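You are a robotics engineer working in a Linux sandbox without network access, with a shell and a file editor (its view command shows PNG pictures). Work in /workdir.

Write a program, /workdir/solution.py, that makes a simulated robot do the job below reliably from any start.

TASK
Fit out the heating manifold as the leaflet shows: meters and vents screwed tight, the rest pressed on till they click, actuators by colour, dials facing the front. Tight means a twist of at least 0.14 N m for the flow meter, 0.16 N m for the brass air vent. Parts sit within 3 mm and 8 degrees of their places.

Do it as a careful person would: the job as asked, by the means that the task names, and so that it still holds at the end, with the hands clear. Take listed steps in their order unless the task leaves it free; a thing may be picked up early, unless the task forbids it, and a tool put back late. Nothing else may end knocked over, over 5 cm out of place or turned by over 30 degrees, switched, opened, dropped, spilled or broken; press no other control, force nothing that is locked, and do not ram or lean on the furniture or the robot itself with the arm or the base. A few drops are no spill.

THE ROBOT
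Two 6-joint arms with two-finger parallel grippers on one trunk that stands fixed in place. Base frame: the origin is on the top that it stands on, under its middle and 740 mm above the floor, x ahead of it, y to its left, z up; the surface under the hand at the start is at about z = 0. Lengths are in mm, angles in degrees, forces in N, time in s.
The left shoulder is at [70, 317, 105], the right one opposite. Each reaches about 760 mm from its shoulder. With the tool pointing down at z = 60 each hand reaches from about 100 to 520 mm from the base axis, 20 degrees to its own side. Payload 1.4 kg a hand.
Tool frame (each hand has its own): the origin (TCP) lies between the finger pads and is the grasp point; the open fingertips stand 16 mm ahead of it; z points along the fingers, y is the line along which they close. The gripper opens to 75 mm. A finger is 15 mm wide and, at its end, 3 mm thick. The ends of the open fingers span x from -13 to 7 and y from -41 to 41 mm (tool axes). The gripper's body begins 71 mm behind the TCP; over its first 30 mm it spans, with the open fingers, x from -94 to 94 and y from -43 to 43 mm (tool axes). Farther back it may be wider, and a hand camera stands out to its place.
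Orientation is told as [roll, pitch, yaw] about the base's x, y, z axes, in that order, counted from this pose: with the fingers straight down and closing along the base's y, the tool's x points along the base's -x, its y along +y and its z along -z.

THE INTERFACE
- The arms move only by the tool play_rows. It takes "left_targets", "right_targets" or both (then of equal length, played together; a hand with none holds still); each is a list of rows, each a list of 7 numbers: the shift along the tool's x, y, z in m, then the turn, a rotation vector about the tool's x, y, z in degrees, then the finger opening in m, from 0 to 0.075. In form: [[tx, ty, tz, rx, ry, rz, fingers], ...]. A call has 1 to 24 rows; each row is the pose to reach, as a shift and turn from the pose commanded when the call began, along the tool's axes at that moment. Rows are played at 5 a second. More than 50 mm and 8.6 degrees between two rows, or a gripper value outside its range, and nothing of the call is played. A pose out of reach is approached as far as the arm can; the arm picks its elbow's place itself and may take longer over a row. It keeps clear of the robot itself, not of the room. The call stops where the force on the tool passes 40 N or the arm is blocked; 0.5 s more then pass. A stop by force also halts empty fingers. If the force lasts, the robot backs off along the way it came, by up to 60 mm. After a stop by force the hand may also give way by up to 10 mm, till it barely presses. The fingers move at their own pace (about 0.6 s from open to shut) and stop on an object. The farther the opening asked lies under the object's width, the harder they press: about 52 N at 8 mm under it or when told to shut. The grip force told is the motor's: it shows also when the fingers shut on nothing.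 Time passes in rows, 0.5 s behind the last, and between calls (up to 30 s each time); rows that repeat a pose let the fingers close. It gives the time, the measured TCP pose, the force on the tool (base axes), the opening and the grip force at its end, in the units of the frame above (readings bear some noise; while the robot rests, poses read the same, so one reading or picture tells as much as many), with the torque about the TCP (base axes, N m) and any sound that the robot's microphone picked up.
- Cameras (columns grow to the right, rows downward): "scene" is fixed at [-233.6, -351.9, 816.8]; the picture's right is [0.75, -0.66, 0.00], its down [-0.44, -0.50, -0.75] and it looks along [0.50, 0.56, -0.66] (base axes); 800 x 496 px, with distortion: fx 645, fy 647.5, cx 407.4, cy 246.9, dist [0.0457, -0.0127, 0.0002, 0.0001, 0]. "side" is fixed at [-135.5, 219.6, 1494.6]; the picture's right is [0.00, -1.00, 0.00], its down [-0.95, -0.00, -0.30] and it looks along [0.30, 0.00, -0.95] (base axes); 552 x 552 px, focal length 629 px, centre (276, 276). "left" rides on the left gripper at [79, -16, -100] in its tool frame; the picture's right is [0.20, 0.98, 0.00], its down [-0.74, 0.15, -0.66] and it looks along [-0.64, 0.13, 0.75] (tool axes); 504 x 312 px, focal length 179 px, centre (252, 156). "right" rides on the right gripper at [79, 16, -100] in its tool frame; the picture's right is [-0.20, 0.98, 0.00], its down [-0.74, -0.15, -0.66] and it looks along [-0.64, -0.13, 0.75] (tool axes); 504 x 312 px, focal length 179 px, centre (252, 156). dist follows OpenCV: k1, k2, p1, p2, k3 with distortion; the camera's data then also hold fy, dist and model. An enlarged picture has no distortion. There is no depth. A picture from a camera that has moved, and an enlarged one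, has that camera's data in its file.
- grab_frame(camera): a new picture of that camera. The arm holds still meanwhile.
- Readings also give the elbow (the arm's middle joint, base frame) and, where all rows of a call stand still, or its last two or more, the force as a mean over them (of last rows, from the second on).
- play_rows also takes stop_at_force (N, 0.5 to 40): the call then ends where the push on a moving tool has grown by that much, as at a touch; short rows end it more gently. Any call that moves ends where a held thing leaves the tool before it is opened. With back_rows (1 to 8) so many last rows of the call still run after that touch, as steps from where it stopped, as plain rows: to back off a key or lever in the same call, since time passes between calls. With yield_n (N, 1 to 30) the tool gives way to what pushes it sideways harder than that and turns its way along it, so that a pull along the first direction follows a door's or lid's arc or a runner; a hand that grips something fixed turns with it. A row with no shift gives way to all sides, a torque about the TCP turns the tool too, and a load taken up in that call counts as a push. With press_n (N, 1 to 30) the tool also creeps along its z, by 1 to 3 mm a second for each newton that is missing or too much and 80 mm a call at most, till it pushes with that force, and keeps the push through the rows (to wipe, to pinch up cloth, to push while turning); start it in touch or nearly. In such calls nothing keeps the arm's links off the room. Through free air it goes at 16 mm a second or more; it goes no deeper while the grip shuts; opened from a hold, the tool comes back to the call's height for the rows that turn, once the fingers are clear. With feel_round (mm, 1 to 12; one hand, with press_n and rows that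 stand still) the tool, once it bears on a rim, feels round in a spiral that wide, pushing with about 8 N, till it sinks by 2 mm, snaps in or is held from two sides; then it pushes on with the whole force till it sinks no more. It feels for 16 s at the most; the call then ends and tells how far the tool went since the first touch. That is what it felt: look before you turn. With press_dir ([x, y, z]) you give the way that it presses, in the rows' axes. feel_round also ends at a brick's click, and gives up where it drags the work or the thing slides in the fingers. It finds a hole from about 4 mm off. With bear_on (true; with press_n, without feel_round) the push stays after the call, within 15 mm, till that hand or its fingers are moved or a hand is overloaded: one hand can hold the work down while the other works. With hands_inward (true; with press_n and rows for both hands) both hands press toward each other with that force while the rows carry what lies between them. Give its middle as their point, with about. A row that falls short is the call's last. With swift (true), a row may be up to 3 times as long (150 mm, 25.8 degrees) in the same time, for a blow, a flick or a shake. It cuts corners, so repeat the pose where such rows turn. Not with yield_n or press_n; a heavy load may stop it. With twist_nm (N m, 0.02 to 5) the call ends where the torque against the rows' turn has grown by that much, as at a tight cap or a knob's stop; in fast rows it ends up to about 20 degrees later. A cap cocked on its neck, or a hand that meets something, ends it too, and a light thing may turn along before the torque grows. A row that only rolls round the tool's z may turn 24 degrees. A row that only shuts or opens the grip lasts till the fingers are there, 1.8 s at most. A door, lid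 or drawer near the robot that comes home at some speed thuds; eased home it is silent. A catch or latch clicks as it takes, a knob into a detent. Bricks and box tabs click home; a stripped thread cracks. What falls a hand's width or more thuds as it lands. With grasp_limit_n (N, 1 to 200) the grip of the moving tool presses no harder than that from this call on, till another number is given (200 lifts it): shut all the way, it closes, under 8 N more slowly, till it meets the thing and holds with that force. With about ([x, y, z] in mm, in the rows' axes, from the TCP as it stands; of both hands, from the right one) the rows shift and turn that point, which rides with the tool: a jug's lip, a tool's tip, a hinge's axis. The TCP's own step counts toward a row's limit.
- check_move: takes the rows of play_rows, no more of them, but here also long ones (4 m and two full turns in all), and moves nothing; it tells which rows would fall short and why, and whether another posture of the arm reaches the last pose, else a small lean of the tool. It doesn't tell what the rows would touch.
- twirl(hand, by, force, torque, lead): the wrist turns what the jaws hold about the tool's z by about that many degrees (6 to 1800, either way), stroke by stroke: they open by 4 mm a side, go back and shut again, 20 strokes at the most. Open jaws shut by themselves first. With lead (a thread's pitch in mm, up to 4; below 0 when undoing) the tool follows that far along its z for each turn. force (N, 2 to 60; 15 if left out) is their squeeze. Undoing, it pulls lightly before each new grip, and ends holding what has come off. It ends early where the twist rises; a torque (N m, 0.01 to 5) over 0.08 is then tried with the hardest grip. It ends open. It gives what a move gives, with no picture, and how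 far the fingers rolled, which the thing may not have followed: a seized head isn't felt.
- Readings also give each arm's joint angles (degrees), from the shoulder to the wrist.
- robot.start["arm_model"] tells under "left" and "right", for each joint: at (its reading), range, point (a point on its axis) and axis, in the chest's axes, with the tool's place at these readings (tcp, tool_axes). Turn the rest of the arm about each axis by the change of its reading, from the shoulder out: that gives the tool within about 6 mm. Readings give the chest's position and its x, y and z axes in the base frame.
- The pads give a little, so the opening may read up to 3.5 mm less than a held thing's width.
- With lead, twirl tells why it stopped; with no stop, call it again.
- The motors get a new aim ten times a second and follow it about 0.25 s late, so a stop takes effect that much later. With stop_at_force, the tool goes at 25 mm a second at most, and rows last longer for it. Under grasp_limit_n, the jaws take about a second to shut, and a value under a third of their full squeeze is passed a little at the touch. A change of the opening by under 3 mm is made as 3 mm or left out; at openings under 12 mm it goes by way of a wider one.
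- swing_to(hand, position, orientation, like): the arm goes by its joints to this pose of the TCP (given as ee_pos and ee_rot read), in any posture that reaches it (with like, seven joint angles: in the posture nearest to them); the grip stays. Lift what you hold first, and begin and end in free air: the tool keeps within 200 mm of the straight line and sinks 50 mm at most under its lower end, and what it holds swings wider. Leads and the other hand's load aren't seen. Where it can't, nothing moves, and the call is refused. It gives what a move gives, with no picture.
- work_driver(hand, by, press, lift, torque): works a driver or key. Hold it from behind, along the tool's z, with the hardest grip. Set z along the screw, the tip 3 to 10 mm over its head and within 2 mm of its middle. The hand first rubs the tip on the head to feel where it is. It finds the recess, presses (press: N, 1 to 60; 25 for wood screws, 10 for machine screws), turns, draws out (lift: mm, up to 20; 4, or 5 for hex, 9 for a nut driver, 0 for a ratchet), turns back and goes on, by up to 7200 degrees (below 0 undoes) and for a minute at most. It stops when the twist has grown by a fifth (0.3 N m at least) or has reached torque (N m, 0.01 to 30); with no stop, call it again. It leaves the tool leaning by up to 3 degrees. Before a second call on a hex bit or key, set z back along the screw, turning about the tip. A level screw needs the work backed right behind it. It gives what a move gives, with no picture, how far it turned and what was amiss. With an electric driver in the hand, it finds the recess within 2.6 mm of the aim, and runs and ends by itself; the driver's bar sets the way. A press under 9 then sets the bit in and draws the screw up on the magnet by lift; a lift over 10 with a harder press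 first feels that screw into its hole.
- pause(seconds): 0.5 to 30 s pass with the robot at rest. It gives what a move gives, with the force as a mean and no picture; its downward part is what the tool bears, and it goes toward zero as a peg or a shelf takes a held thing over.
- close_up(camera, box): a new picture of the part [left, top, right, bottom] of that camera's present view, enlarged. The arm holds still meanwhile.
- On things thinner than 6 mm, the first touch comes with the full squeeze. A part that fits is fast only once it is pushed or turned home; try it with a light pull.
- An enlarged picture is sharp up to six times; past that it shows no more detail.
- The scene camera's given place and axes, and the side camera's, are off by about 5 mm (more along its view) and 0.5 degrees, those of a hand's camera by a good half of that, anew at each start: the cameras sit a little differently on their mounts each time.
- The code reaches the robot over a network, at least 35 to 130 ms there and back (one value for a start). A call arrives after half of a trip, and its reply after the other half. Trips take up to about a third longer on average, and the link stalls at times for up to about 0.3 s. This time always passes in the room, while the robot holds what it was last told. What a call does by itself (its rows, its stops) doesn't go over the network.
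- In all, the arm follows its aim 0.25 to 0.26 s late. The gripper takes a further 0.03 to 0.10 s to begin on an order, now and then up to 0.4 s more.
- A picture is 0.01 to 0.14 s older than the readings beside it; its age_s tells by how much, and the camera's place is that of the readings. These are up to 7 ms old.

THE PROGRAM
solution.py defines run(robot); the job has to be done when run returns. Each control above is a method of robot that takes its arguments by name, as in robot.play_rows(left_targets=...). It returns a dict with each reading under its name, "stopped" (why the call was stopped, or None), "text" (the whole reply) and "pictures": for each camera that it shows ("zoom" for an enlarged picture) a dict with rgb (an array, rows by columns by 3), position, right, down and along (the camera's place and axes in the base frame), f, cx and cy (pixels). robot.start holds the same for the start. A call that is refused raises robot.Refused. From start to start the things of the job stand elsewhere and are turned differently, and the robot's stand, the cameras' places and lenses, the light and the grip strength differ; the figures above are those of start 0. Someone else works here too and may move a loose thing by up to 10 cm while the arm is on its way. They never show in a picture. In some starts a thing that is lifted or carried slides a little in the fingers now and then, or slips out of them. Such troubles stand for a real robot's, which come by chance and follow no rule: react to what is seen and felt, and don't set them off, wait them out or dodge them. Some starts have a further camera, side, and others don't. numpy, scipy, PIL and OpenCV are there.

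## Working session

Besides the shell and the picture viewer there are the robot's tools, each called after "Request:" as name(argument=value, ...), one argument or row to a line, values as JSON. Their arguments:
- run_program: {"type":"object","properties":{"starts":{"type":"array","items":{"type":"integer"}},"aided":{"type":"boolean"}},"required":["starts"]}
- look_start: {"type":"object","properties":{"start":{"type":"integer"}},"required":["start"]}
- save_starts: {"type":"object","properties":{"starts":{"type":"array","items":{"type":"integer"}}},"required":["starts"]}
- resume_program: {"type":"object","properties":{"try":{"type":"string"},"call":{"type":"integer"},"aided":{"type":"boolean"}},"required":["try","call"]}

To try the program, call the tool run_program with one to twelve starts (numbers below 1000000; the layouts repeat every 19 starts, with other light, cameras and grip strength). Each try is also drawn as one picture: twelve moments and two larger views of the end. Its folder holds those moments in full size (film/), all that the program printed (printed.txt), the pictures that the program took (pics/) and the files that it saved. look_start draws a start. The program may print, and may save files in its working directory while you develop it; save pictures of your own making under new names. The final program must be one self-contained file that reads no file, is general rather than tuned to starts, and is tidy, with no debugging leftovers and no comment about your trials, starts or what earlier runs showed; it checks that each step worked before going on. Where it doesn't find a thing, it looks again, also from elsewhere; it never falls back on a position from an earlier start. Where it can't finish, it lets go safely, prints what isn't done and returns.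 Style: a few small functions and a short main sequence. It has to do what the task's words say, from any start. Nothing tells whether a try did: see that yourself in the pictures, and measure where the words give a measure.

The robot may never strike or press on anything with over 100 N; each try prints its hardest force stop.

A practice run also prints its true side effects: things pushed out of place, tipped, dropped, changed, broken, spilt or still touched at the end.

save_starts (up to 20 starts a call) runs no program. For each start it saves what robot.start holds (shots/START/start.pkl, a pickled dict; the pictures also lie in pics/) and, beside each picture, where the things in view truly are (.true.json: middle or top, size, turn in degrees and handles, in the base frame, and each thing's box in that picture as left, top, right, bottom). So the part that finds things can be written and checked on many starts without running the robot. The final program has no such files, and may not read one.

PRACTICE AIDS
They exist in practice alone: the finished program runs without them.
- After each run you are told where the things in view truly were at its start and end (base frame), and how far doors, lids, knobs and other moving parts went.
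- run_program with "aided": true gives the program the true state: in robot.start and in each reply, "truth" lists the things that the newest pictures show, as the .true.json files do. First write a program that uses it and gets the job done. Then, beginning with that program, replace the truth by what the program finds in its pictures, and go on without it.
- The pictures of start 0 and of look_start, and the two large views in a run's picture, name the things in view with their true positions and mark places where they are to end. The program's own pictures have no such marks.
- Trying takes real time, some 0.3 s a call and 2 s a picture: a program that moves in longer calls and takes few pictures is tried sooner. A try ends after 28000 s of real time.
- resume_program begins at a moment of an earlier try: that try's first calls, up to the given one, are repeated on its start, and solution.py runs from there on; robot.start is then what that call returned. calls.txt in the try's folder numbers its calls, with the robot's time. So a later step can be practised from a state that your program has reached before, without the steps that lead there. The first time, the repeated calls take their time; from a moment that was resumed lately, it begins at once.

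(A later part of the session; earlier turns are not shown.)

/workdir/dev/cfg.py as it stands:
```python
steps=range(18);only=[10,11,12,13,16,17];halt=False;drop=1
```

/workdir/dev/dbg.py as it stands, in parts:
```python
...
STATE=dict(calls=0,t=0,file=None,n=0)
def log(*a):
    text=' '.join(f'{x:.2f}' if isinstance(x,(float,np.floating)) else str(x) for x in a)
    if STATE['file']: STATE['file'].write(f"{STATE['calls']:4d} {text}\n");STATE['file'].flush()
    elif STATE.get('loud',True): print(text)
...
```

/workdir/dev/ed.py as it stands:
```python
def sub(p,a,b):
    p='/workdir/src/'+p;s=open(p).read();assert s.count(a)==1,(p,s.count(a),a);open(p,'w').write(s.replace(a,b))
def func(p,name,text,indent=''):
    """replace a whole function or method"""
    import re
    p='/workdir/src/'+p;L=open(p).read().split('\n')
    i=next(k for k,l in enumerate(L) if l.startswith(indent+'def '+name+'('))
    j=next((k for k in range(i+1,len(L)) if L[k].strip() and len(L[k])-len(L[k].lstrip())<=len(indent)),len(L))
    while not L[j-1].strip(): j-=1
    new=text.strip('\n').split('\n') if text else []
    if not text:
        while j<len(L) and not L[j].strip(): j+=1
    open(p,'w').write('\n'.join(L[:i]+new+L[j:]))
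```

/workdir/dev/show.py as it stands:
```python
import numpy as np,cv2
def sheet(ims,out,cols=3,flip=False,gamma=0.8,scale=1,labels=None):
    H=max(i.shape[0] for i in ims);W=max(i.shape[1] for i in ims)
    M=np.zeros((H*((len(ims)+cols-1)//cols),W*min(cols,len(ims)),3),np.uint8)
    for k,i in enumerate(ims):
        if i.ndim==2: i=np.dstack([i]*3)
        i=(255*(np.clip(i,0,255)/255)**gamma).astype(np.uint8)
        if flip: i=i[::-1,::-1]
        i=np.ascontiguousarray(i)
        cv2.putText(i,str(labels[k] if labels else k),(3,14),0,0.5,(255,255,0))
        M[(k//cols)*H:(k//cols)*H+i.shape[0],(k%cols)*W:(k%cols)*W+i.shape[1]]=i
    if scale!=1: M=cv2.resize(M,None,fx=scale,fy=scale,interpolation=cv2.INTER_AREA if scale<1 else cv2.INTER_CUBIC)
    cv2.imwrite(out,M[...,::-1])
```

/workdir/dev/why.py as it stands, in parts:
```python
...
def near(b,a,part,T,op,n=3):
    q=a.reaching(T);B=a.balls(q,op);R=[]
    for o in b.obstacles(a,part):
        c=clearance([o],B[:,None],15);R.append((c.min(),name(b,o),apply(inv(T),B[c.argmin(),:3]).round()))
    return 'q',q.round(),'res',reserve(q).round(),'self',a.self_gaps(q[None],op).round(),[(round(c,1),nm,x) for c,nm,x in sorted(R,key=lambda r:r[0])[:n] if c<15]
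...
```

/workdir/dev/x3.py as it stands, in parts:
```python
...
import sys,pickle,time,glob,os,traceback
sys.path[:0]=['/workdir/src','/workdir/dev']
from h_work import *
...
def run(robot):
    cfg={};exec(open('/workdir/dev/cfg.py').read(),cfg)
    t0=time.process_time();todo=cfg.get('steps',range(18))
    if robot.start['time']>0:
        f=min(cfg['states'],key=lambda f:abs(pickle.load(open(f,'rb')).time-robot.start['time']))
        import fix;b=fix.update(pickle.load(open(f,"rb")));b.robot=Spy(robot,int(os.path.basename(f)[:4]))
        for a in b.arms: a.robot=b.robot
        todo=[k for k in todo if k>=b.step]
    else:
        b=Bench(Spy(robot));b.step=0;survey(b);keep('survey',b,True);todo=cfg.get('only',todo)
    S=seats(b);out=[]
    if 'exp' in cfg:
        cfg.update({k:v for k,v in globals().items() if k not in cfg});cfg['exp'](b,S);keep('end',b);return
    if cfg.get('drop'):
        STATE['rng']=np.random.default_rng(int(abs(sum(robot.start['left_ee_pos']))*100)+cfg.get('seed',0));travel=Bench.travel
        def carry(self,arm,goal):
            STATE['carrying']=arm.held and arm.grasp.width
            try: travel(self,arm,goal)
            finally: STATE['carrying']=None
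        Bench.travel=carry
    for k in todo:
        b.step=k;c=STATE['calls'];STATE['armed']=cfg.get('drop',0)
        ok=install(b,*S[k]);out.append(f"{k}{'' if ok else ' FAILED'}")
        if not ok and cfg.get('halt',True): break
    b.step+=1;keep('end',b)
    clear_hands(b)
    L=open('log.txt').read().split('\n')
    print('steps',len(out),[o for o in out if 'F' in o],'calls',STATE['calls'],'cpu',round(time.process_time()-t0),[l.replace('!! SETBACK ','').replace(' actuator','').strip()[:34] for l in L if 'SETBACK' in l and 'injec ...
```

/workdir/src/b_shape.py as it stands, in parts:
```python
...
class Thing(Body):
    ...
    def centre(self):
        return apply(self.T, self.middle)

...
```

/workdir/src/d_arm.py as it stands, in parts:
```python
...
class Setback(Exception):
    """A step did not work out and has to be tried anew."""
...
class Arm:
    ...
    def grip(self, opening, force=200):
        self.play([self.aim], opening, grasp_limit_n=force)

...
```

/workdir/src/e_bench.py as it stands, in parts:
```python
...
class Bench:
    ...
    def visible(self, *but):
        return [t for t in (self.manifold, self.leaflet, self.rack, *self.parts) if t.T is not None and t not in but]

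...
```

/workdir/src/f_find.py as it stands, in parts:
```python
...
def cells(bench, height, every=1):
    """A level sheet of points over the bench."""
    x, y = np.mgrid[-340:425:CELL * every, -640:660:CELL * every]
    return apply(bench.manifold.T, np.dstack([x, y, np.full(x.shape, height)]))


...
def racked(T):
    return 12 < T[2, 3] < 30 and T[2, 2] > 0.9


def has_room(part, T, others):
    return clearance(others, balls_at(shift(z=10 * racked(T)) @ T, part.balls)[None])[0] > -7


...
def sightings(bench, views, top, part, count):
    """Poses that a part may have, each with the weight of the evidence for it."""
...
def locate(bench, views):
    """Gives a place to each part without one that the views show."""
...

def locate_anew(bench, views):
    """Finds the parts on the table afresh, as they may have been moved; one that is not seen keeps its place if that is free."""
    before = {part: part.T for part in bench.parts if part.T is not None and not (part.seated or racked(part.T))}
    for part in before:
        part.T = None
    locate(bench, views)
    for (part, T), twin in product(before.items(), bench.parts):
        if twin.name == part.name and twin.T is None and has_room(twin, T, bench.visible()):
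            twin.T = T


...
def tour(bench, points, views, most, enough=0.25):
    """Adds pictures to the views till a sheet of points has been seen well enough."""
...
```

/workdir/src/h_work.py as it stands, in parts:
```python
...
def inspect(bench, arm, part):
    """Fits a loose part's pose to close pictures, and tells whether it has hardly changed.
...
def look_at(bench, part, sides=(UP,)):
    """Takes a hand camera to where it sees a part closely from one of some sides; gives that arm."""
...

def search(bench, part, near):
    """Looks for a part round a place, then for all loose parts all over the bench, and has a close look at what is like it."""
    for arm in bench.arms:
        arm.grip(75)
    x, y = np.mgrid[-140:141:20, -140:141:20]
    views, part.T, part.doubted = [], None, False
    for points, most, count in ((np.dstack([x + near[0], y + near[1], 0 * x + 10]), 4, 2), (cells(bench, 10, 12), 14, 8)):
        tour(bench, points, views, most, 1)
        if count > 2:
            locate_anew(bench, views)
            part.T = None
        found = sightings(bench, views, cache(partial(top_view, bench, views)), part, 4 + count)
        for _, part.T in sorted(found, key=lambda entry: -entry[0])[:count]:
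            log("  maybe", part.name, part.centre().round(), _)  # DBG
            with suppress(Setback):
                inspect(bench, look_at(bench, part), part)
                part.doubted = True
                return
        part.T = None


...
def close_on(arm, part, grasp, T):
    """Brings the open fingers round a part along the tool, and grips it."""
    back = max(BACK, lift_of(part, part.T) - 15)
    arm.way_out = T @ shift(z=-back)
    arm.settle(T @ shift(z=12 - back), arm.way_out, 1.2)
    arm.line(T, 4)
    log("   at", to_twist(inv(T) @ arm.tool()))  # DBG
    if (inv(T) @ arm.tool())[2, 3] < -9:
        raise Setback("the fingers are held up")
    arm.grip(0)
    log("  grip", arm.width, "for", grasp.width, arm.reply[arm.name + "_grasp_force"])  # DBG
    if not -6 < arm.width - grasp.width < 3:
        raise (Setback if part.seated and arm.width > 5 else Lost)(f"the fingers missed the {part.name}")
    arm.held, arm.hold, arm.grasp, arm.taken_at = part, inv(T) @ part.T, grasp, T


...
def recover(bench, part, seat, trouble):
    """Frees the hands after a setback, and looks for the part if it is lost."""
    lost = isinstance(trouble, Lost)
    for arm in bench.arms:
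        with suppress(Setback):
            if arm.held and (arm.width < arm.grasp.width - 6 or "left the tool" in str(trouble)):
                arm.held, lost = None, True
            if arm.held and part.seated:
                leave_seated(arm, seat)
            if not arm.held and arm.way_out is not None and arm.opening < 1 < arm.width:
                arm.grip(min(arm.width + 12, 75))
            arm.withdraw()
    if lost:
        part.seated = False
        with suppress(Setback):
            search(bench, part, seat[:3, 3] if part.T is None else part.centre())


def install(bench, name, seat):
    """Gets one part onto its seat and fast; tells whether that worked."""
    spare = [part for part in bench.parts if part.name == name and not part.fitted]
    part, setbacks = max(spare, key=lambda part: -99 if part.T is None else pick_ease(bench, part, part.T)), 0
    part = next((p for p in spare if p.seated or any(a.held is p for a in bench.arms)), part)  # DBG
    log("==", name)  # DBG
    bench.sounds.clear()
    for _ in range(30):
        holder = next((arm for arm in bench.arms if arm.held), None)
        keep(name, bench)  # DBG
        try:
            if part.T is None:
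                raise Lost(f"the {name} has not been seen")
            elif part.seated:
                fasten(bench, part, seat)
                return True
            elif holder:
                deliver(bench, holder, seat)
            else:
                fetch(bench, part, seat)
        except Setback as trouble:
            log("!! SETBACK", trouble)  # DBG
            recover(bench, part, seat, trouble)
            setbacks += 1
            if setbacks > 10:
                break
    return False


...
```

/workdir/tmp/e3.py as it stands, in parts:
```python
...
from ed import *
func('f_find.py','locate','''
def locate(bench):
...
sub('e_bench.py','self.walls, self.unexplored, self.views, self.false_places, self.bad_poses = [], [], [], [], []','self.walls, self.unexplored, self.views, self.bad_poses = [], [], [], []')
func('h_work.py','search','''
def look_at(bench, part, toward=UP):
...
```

```bash
cd /workdir; grep -E "pick green" runs/062_start13/log.txt | cut -c1-80 | head -9; python - <<'E'
import glob,sys,cv2
sys.path.insert(0,'dev')
from show import sheet
F=[glob.glob(f'runs/062_start13/snaps/{c:04d}_*jpg')[0] for c in (168,172,182,193,206,216)]
P=sorted(glob.glob('runs/062_start13/pics/*_left.png'));print(len(P),P[40:42])
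n=lambda f:int(f.split('/')[-1].split('_')[0])
Q=[f for f in sorted(glob.glob('runs/062_start13/pics/*.png'),key=n) if 1119<n(f)<1145];print([n(f) for f in Q])
sheet([cv2.imread(f)[...,::-1] for f in F]+[cv2.imread(f)[::-1,::-1,::-1] for f in Q[:3]],'tmp/s.png',3,gamma=0.7,scale=0.85)
E
```

```text
 123  pick green actuator [360.3 512.3  26.1] 11.45 left 2
 168  pick green actuator [500.  570.8  25.5] 8.23 left 14
 178  pick green actuator [501.6 566.1  28.1] 8.19 left 14
 188  pick green actuator [494.3 566.9  29.2] 8.14 left 10
 201  pick green actuator [491.3 566.2  27.1] 8.20 left 12
 212  pick green actuator [494.3 563.4  26.5] 8.07 left 14
 222  pick green actuator [489.8 568.6  27.7] 8.19 left 12
416 ['runs/062_start13/pics/1171_left.png', 'runs/062_start13/pics/1176_left.png']
[1139, 1140, 1141, 1144]
```

View /workdir/tmp/s.png

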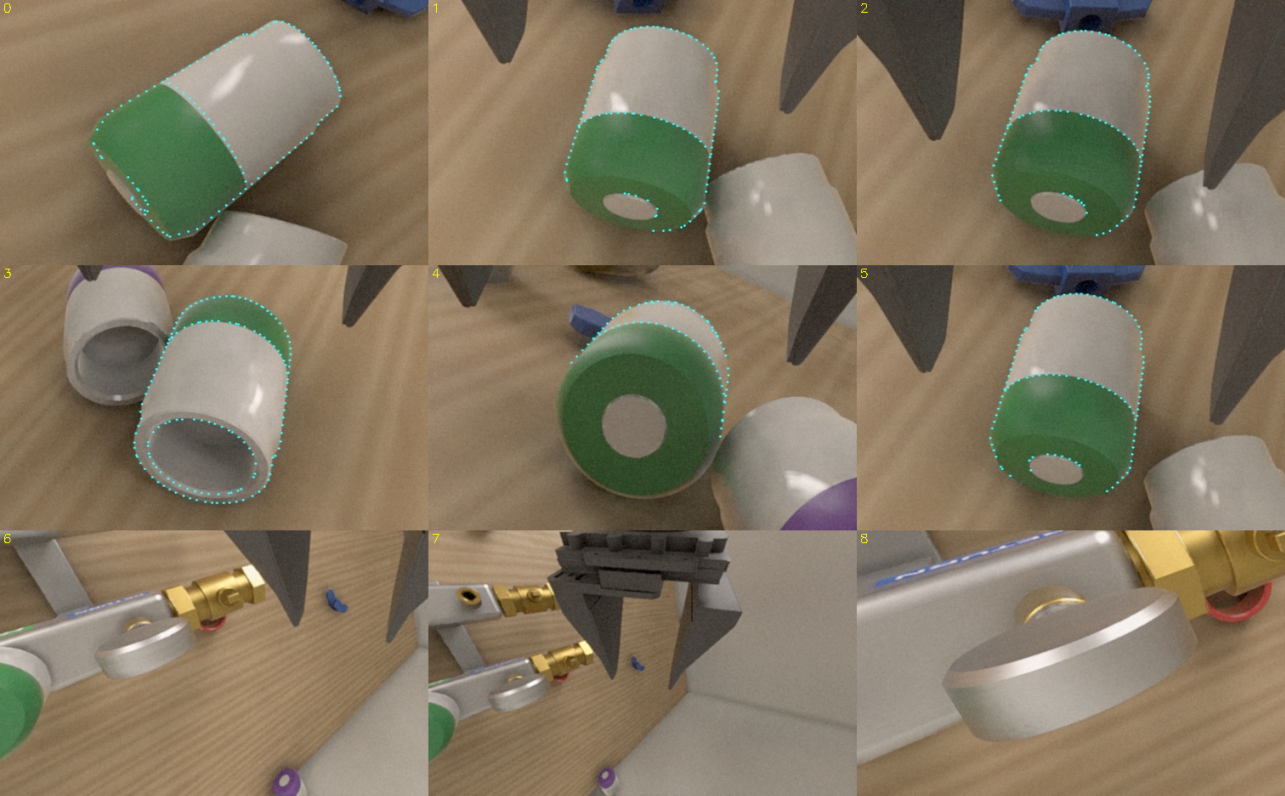

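```bash
cd /workdir; cat > tmp/e.py <<'E'
import sys;sys.path[:0]=['/workdir/dev']
from ed import *
func('h_work.py','search','''
def search(bench, part, near):
    """Looks for a part and its neighbours round a place, then all over the bench, and has a close look at what is like it."""
    for arm in bench.arms:
        arm.grip(75)
    x, y = np.mgrid[-160:161:20, -160:161:20]
    views, part.T, part.doubted = [], None, False
    for points, most, count in ((np.dstack([x + near[0], y + near[1], 0 * x + 10]), 4, 2), (cells(bench, 10, 12), 14, 8)):
        tour(bench, points, views, most, 1)
        locate_anew(bench, views, points)
        part.T = None
        found = sightings(bench, views, cache(partial(top_view, bench, views)), part, 4 + count)
        for _, part.T in sorted(found, key=lambda entry: -entry[0])[:count]:
            log("  maybe", part.name, part.centre().round(), _)  # DBG
            with suppress(Setback):
                inspect(bench, look_at(bench, part), part)
                part.doubted = True
                return
        part.T = None
''')
func('f_find.py','locate_anew','''
def locate_anew(bench, views, points):
    """Finds the parts that lay among some points of the table afresh; one that is not seen keeps its place if that is free."""
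    before = {part: part.T for part in bench.parts if part.T is not None and not (part.seated or racked(part.T))
              and norm(points - part.centre(), axis=-1).min() < 40}
    for part in before:
        part.T = None
    locate(bench, views)
    for (part, T), twin in product(before.items(), bench.parts):
        if twin.name == part.name and twin.T is None and has_room(twin, T, bench.visible()):
            twin.T = T
''')
sub('h_work.py','''raise Setback("the fingers are held up")''','''raise (Setback if part.seated else Lost)("the fingers are held up")''')
s=open('dev/x3.py').read().replace("'cpu',","'MB',__import__('resource').getrusage(0).ru_maxrss//1024,'cpu',");open('dev/x3.py','w').write(s)
sub('h_work.py','''        part.seated = False
        with suppress(Setback):
''','''        part.seated = False
        log("  lost at", None if part.T is None else part.centre().round())  # DBG
        with suppress(Setback):
''')
sub('h_work.py',"            if setbacks > 10:\n","            if setbacks > 10 or STATE.get('armed') is not None and setbacks > 4:  # DBG\n                break  # DBG\n            if setbacks > 10:\n")
E
python tmp/e.py; head -12 src/a_geo.py; sed -i "s/STATE\['armed'\]=cfg.get('drop',0)/STATE['armed']=cfg.get('drop')/" dev/x3.py; echo "steps=range(18);only=[10,11,12,13];halt=False;drop=1" > dev/cfg.py; rm -rf runs/06*/pics
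```

```text
"""Fits out the heating manifold: flow meters, collars, vents, actuators, handles and dials.

Lengths are in mm and angles in degrees. A pose is a 4 x 4 matrix in the base frame. Every part has
its origin at its foot and its z along the way it is put on.
"""
import re
from contextlib import suppress
from functools import cache, partial
from itertools import permutations, product

import cv2
import numpy as np
```

```bash
cd /workdir; grep -n "DBG" src/a_geo.py; sed -i 's/from dbg import log, snap, keep, truth/from dbg import log, snap, keep, truth, STATE/' src/a_geo.py; grep -n "dbg" src/a_geo.py; python -c "
import sys;sys.path[:0]=['src','dev']
import h_work;print(h_work.STATE)"
```

```text
17:from dbg import log, snap, keep, STATE  # DBG
17:from dbg import log, snap, keep, STATE  # DBG
{'calls': 0, 't': 0, 'file': None, 'n': 0}
```

Request:
run_program(
  starts=[2,5,8,11,13,17],
)

```text
start 2: the program ran to its end; ended at 1285 s after 556 calls; force stops 0; side effects: none; picture: runs/063_start2/film.png
truly, at the start (base frame, mm): flow meter middle [267.0, -2.0, 53.0], turned -87.0 degrees; flow meter middle [270.0, -68.0, 53.0], turned -87.0 degrees; flow meter middle [273.0, -134.0, 53.0], turned -87.0 degrees; flow meter middle [331.0, 1.0, 53.0], turned -87.0 degrees; red locking collar middle [112.0, 721.0, 11.0], turned 6.0 degrees; red locking collar middle [460.0, 513.0, 11.0], turned 157.0 degrees; red locking collar middle [540.0, 390.0, 11.0], turned -53.0 degrees; red locking collar middle [169.0, 267.0, 11.0], turned 124.0 degrees; brass air vent middle [334.0, -65.0, 52.0], turned -87.0 degrees; brass air vent middle [337.0, -131.0, 52.0], turned -87.0 degrees; green actuator middle [338.0, 468.0, 26.0],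 turned -96.0 degrees; yellow actuator middle [400.0, 788.0, 21.0], turned 91.0 degrees; purple actuator middle [442.0, 584.0, 26.0], turned -65.0 degrees; orange actuator middle [287.0, 580.0, 21.0], turned 52.0 degrees; red valve handle middle [524.0, 642.0, 9.0], turned 151.0 degrees; blue valve handle middle [450.0, 387.0, 9.0], turned -95.0 degrees
truly, at the end (base frame, mm): flow meter middle [267.0, -2.0, 53.0], turned -87.0 degrees; flow meter middle [270.0, -68.0, 53.0], turned -87.0 degrees; flow meter middle [273.0, -134.0, 53.0], turned -87.0 degrees; flow meter middle [331.0, 1.0, 53.0], turned -87.0 degrees; red locking collar middle [112.0, 721.0, 11.0], turned 6.0 degrees; red locking collar middle [460.0, 513.0, 11.0], turned 157.0 degrees; red locking collar middle [540.0, 390.0, 11.0], turned -53.0 degrees; red locking collar middle [169.0, 267.0, 11.0], turned 124.0 degrees; brass air vent middle [334.0, -65.0, 52.0], turned -87.0 degrees; brass air vent middle [337.0, -131.0, 52.0], turned -87.0 degrees; green actuator middle [375.0, 310.0, 156.0], turned -94.0 degrees; yellow actuator middle [484.0, 622.0, 21.0], turned -22.0 degrees; purple actuator middle [375.0, 210.0, 156.0], turned 80.0 degrees; orange actuator middle [375.0, 160.0, 156.0], turned 73.0 degrees; red valve handle middle [524.0, 582.0, 9.0], turned 146.0 degrees; blue valve handle middle [450.0, 387.0, 9.0], turned -95.0 degrees
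steps 4 ['11 FAILED'] calls 556 MB 631 cpu 216 ['226 the yellow is not where it was', '250 the yellow is not where it was', '273 the yellow is not where it was', '295 the yellow is not where it was']

start 5: the program ran to its end; ended at 1252 s after 571 calls; force stops 0; side effects: none; picture: runs/063_start5/film.png
truly, at the start (base frame, mm): flow meter middle [254.0, -88.0, 53.0], turned -65.0 degrees; flow meter middle [282.0, -147.0, 53.0], turned -65.0 degrees; flow meter middle [310.0, -207.0, 53.0], turned -65.0 degrees; flow meter middle [312.0, -60.0, 53.0], turned -65.0 degrees; red locking collar middle [436.0, 484.0, 11.0], turned 159.0 degrees; red locking collar middle [219.0, 259.0, 11.0], turned 87.0 degrees; red locking collar middle [148.0, 467.0, 11.0], turned -108.0 degrees; red locking collar middle [476.0, 690.0, 11.0], turned 46.0 degrees; brass air vent middle [340.0, -120.0, 52.0], turned -65.0 degrees; brass air vent middle [368.0, -180.0, 52.0], turned -65.0 degrees; green actuator middle [328.0, 525.0, 26.0], turned -60.0 degrees; yellow actuator middle [291.0, 643.0, 26.0], turned -83.0 degrees; purple actuator middle [592.0, 446.0, 21.0], turned 61.0 degrees; orange actuator middle [378.0, 642.0, 26.0], turned -97.0 degrees; red valve handle middle [132.0, 641.0, 9.0], turned -160.0 degrees; blue valve handle middle [497.0, 552.0, 9.0], turned 116.0 degrees
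truly, at the end (base frame, mm): flow meter middle [254.0, -88.0, 53.0], turned -65.0 degrees; flow meter middle [282.0, -147.0, 53.0], turned -65.0 degrees; flow meter middle [310.0, -207.0, 53.0], turned -65.0 degrees; flow meter middle [312.0, -60.0, 53.0], turned -65.0 degrees; red locking collar middle [436.0, 484.0, 11.0], turned 159.0 degrees; red locking collar middle [219.0, 259.0, 11.0], turned 87.0 degrees; red locking collar middle [148.0, 467.0, 11.0], turned -108.0 degrees; red locking collar middle [476.0, 690.0, 11.0], turned 46.0 degrees; brass air vent middle [340.0, -120.0, 52.0], turned -65.0 degrees; brass air vent middle [368.0, -180.0, 52.0], turned -65.0 degrees; green actuator middle [375.0, 310.0, 156.0], turned 92.0 degrees; yellow actuator middle [375.0, 260.0, 156.0], turned -69.0 degrees; purple actuator middle [375.0, 210.0, 156.0], turned -58.0 degrees; orange actuator middle [375.0, 160.0, 156.0], turned 116.0 degrees; red valve handle middle [132.0, 641.0, 9.0], turned -160.0 degrees; blue valve handle middle [497.0, 552.0, 9.0], turned 116.0 degrees
steps 4 [] calls 571 MB 617 cpu 154 ['170 the fingers are held up']

start 8: the program ran to its end; ended at 1445 s after 643 calls; force stops 0; side effects: none; picture: runs/063_start8/film.png
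truly, at the start (base frame, mm): flow meter middle [127.0, -4.0, 53.0], turned -61.0 degrees; flow meter middle [160.0, -62.0, 53.0], turned -61.0 degrees; flow meter middle [192.0, -119.0, 53.0], turned -61.0 degrees; flow meter middle [183.0, 27.0, 53.0], turned -61.0 degrees; red locking collar middle [420.0, 640.0, 11.0], turned 53.0 degrees; red locking collar middle [181.0, 363.0, 11.0], turned -170.0 degrees; red locking collar middle [154.0, 627.0, 11.0], turned 26.0 degrees; red locking collar middle [497.0, 663.0, 11.0], turned 173.0 degrees; brass air vent middle [215.0, -30.0, 52.0], turned -61.0 degrees; brass air vent middle [248.0, -88.0, 52.0], turned -61.0 degrees; green actuator middle [469.0, 400.0, 26.0], turned -74.0 degrees; yellow actuator middle [435.0, 766.0, 21.0], turned 76.0 degrees; purple actuator middle [464.0, 552.0, 21.0], turned 90.0 degrees; orange actuator middle [370.0, 566.0, 26.0], turned -89.0 degrees; red valve handle middle [270.0, 578.0, 9.0], turned 73.0 degrees; blue valve handle middle [575.0, 318.0, 9.0], turned -116.0 degrees
truly, at the end (base frame, mm): flow meter middle [127.0, -4.0, 53.0], turned -61.0 degrees; flow meter middle [160.0, -62.0, 53.0], turned -61.0 degrees; flow meter middle [192.0, -119.0, 53.0], turned -61.0 degrees; flow meter middle [183.0, 27.0, 53.0], turned -61.0 degrees; red locking collar middle [420.0, 640.0, 11.0], turned 53.0 degrees; red locking collar middle [181.0, 363.0, 11.0], turned -170.0 degrees; red locking collar middle [154.0, 627.0, 11.0], turned 26.0 degrees; red locking collar middle [497.0, 663.0, 11.0], turned 173.0 degrees; brass air vent middle [215.0, -30.0, 52.0], turned -61.0 degrees; brass air vent middle [248.0, -88.0, 52.0], turned -61.0 degrees; green actuator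 middle [375.0, 310.0, 156.0], turned -115.0 degrees; yellow actuator middle [375.0, 260.0, 156.0], turned 59.0 degrees; purple actuator middle [375.0, 210.0, 156.0], turned 153.0 degrees; orange actuator middle [717.0, 296.0, 21.0], turned 157.0 degrees; red valve handle middle [270.0, 578.0, 9.0], turned 73.0 degrees; blue valve handle middle [688.0, 220.0, 9.0], turned -166.0 degrees
steps 4 ['13 FAILED'] calls 643 MB 657 cpu 199 ['548 stopped in row 9 (left hand): ', '575 the orange is out of reach', '598 the orange is out of reach', '618 the orange is out of reach']

start 11: the program ran to its end; ended at 3119 s after 1149 calls; force stops 0; side effects: none; picture: runs/063_start11/film.png
truly, at the start (base frame, mm): flow meter middle [274.0, -365.0, 53.0], turned -93.0 degrees; flow meter middle [271.0, -431.0, 53.0], turned -93.0 degrees; flow meter middle [268.0, -497.0, 53.0], turned -93.0 degrees; flow meter middle [338.0, -368.0, 53.0], turned -93.0 degrees; red locking collar middle [361.0, 207.0, 11.0], turned -19.0 degrees; red locking collar middle [176.0, -44.0, 11.0], turned -165.0 degrees; red locking collar middle [238.0, -147.0, 11.0], turned 80.0 degrees; red locking collar middle [450.0, 32.0, 11.0], turned -65.0 degrees; brass air vent middle [335.0, -434.0, 52.0], turned -93.0 degrees; brass air vent middle [332.0, -500.0, 52.0], turned -93.0 degrees; green actuator middle [364.0, 131.0, 26.0], turned -109.0 degrees; yellow actuator middle [490.0, 231.0, 21.0], turned -10.0 degrees; purple actuator middle [563.0, 91.0, 21.0], turned -166.0 degrees; orange actuator middle [262.0, 193.0, 26.0], turned -86.0 degrees; red valve handle middle [296.0, 100.0, 9.0], turned -112.0 degrees; blue valve handle middle [346.0, 350.0,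 9.0], turned -126.0 degrees
truly, at the end (base frame, mm): flow meter middle [274.0, -365.0, 53.0], turned -93.0 degrees; flow meter middle [271.0, -431.0, 53.0], turned -93.0 degrees; flow meter middle [268.0, -497.0, 53.0], turned -93.0 degrees; flow meter middle [338.0, -368.0, 53.0], turned -93.0 degrees; red locking collar middle [361.0, 207.0, 11.0], turned -19.0 degrees; red locking collar middle [176.0, -44.0, 11.0], turned -165.0 degrees; red locking collar middle [238.0, -147.0, 11.0], turned 80.0 degrees; red locking collar middle [450.0, 32.0, 11.0], turned -65.0 degrees; brass air vent middle [335.0, -434.0, 52.0], turned -93.0 degrees; brass air vent middle [332.0, -500.0, 52.0], turned -93.0 degrees; green actuator middle [123.0, 302.0, 21.0], turned -26.0 degrees; yellow actuator middle [375.0, -140.0, 156.0], turned 138.0 degrees; purple actuator middle [375.0, -190.0, 156.0], turned -23.0 degrees; orange actuator middle [369.0, -14.0, 21.0], turned -59.0 degrees; red valve handle middle [296.0, 100.0, 9.0], turned -112.0 degrees; blue valve handle middle [346.0, 350.0, 9.0], turned -126.0 degrees
steps 4 ['10 FAILED', '13 FAILED'] calls 1149 MB 849 cpu 606 ['233 the green has not been seen', '338 the green has not been seen', '442 the green has not been seen', '558 the green has not been seen', '863 the part sits badly in the fin', '864 there is no free way', '1034 the orange is not where it wa', '1061 the orange is out of reach', '1089 the orange is out of reach']

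start 13: the program ran to its end; ended at 1308 s after 614 calls; force stops 0; side effects: none; picture: runs/063_start13/film.png
truly, at the start (base frame, mm): flow meter middle [170.0, 64.0, 53.0], turned -101.0 degrees; flow meter middle [158.0, -1.0, 53.0], turned -101.0 degrees; flow meter middle [146.0, -66.0, 53.0], turned -101.0 degrees; flow meter middle [233.0, 52.0, 53.0], turned -101.0 degrees; red locking collar middle [157.0, 426.0, 11.0], turned 108.0 degrees; red locking collar middle [145.0, 605.0, 11.0], turned -96.0 degrees; red locking collar middle [155.0, 362.0, 11.0], turned 150.0 degrees; brass air vent middle [221.0, -13.0, 52.0], turned -101.0 degrees; brass air vent middle [209.0, -78.0, 52.0], turned -101.0 degrees; green actuator middle [362.0, 516.0, 26.0], turned -59.0 degrees; yellow actuator middle [407.0, 741.0, 21.0], turned -114.0 degrees; purple actuator middle [510.0, 522.0, 21.0], turned -42.0 degrees; orange actuator middle [382.0, 647.0, 26.0], turned -99.0 degrees; red valve handle middle [294.0, 631.0, 9.0], turned 2.0 degrees; blue valve handle middle [471.0, 641.0, 9.0], turned -145.0 degrees; dial thermometer middle [164.0, 107.0, 7.0], turned 119.0 degrees
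truly, at the end (base frame, mm): flow meter middle [170.0, 64.0, 53.0], turned -101.0 degrees; flow meter middle [158.0, -1.0, 53.0], turned -101.0 degrees; flow meter middle [146.0, -66.0, 53.0], turned -101.0 degrees; flow meter middle [233.0, 52.0, 53.0], turned -101.0 degrees; red locking collar middle [157.0, 426.0, 11.0], turned 108.0 degrees; red locking collar middle [145.0, 605.0, 11.0], turned -96.0 degrees; red locking collar middle [155.0, 362.0, 11.0], turned 150.0 degrees; brass air vent middle [221.0, -13.0, 52.0], turned -101.0 degrees; brass air vent middle [209.0, -78.0, 52.0], turned -101.0 degrees; green actuator middle [375.0, 310.0, 156.0], turned 163.0 degrees; yellow actuator middle [375.0, 260.0, 156.0], turned 174.0 degrees; purple actuator middle [375.0, 210.0, 156.0], turned -145.0 degrees; orange actuator middle [375.0, 160.0, 156.0], turned 5.0 degrees; red valve handle middle [294.0, 631.0, 9.0], turned 2.0 degrees; blue valve handle middle [455.0, 631.0, 9.0], turned -109.0 degrees; dial thermometer middle [164.0, 107.0, 7.0], turned 119.0 degrees
steps 4 [] calls 614 MB 671 cpu 172 []

start 17: the program ran to its end; ended at 1807 s after 724 calls; force stops 0; side effects: none; picture: runs/063_start17/film.png
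truly, at the start (base frame, mm): flow meter middle [193.0, 87.0, 53.0], turned -118.0 degrees; flow meter middle [163.0, 29.0, 53.0], turned -118.0 degrees; flow meter middle [132.0, -30.0, 53.0], turned -118.0 degrees; flow meter middle [250.0, 57.0, 53.0], turned -118.0 degrees; red locking collar middle [115.0, 551.0, 11.0], turned -114.0 degrees; red locking collar middle [299.0, 813.0, 11.0], turned -179.0 degrees; red locking collar middle [142.0, 266.0, 11.0], turned 98.0 degrees; red locking collar middle [583.0, 592.0, 11.0], turned 161.0 degrees; brass air vent middle [219.0, -1.0, 52.0], turned -118.0 degrees; brass air vent middle [188.0, -59.0, 52.0], turned -118.0 degrees; green actuator middle [298.0, 512.0, 26.0], turned -123.0 degrees; yellow actuator middle [276.0, 651.0, 21.0], turned 14.0 degrees; purple actuator middle [486.0, 487.0, 21.0], turned -86.0 degrees; orange actuator middle [403.0, 568.0, 26.0], turned -105.0 degrees; red valve handle middle [216.0, 742.0, 9.0], turned -22.0 degrees; blue valve handle middle [442.0, 736.0, 9.0], turned 115.0 degrees
truly, at the end (base frame, mm): flow meter middle [193.0, 87.0, 53.0], turned -118.0 degrees; flow meter middle [163.0, 29.0, 53.0], turned -118.0 degrees; flow meter middle [132.0, -30.0, 53.0], turned -118.0 degrees; flow meter middle [250.0, 57.0, 53.0], turned -118.0 degrees; red locking collar middle [115.0, 551.0, 11.0], turned -114.0 degrees; red locking collar middle [299.0, 813.0, 11.0], turned -179.0 degrees; red locking collar middle [142.0, 266.0, 11.0], turned 98.0 degrees; red locking collar middle [583.0, 592.0, 11.0], turned 161.0 degrees; brass air vent middle [219.0, -1.0, 52.0], turned -118.0 degrees; brass air vent middle [188.0, -59.0, 52.0], turned -118.0 degrees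; green actuator middle [375.0, 310.0, 156.0], turned 103.0 degrees; yellow actuator middle [374.0, 634.0, 26.0], turned -45.0 degrees; purple actuator middle [375.0, 210.0, 156.0], turned 123.0 degrees; orange actuator middle [375.0, 160.0, 156.0], turned -102.0 degrees; red valve handle middle [216.0, 742.0, 9.0], turned -22.0 degrees; blue valve handle middle [442.0, 736.0, 9.0], turned 115.0 degrees
steps 4 ['11 FAILED'] calls 724 MB 808 cpu 256 ['251 the yellow is not where it was', '358 the yellow is not where it was', '383 the yellow is not where it was', '500 the part sits badly in the fin']
```

```bash
cd /workdir; cat dev/cfg.py; ls runs | tail -12; wc -l src/*.py; cat dev/lg.sh
```

```text
steps=range(18);only=[10,11,12,13];halt=False;drop=1
062_start11
062_start13
062_start17
062_start2
062_start5
062_start8
063_start11
063_start13
063_start17
063_start2
063_start5
063_start8
   71 src/a_geo.py
  210 src/b_shape.py
  194 src/c_sight.py
  254 src/d_arm.py
  199 src/e_bench.py
  272 src/f_find.py
  184 src/g_plan.py
  597 src/h_work.py
 1981 total
#!/bin/bash
# lg.sh run lo hi [extra grep -v]
r=$1; [ "$r" = last ] && r=$(ls /workdir/runs | tail -1)
awk -v a=${2:-0} -v b=${3:-99999} '$1>=a && $1<=b' /workdir/runs/$r/log.txt | grep -v -E "${4:-  miss|   back|^ *[0-9]+     [a-z]}" | cut -c1-${5:-160}
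```

```bash
cd /workdir; grep -n "colours" runs/063_start2/printed.txt | head -30; echo; grep -n "colours" runs/063_start17/printed.txt | head -30
```

```text
(no output)
```

```bash
cd /workdir; ls runs/063_start2 | head -30; grep -n "colours" runs/063_start2/log.txt | cut -c1-170| head -40; echo; grep -n "colours" runs/063_start17/log.txt | cut -c1-170 | head -30
```

```text
calls.txt
film
film.png
log.txt
pics
printed.txt
snaps
solution.py
states
196: 120   colours green* 744 yellow -527 purple -281 orange -589
314: 150   colours green* 837 yellow -553 purple -296 orange -400
317: 155   colours green* 752 yellow -500 purple -253 orange -322
341: 190   colours yellow* 430 purple 412 orange 421
449: 222   colours yellow* 1103 purple 12 orange 876
452: 226   colours yellow* 505 purple 1107 orange 454
576: 245   colours yellow* 1092 purple -63 orange 840
579: 250   colours yellow* 497 purple 1114 orange 451
704: 268   colours yellow* 838 purple 238 orange 639
707: 273   colours yellow* 315 purple 881 orange 305
830: 290   colours yellow* 925 purple 197 orange 702
833: 295   colours yellow* 269 purple 690 orange 260
962: 314   colours yellow* 1196 purple -79 orange 903
966: 319   colours yellow -507 purple* 1037 orange -406
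1120: 350   colours yellow 18 purple* 1065 orange 167
1123: 355   colours yellow -462 purple* 1034 orange -240
1136: 377   colours yellow -27 purple* 867 orange 116
1168: 429   colours yellow 465 orange* 550
1262: 468   colours yellow 792 orange* 814
1265: 472   colours yellow 733 orange* 834
1280: 500   colours yellow 619 orange* 788

201: 125   colours green* 441 yellow -376 purple -264 orange -416
323: 165   colours green* 704 yellow 71 purple 206 orange 40
326: 169   colours green* 712 yellow 47 purple 189 orange 19
358: 218   colours yellow* 578 purple 333 orange 537
469: 247   colours yellow* 512 purple 498 orange 501
473: 251   colours yellow* 200 purple 122 orange 597
812: 354   colours yellow* 462 purple 447 orange 452
815: 358   colours yellow* 409 purple 380 orange 431
950: 379   colours yellow* 513 purple 498 orange 498
954: 383   colours yellow* 502 purple 309 orange 704
1294: 476   colours yellow* 524 purple 510 orange 511
1298: 481   colours yellow* 805 purple -37 orange 670
1314: 505   colours yellow -28 purple* 908 orange 111
1404: 545   colours yellow -42 purple* 1045 orange 120
1407: 549   colours yellow -39 purple* 867 orange 100
1437: 597   colours yellow 432 orange* 759
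1510: 637   colours yellow 761 orange* 1007
1513: 641   colours yellow 484 orange* 568
1530: 672   colours yellow 504 orange* 697
```

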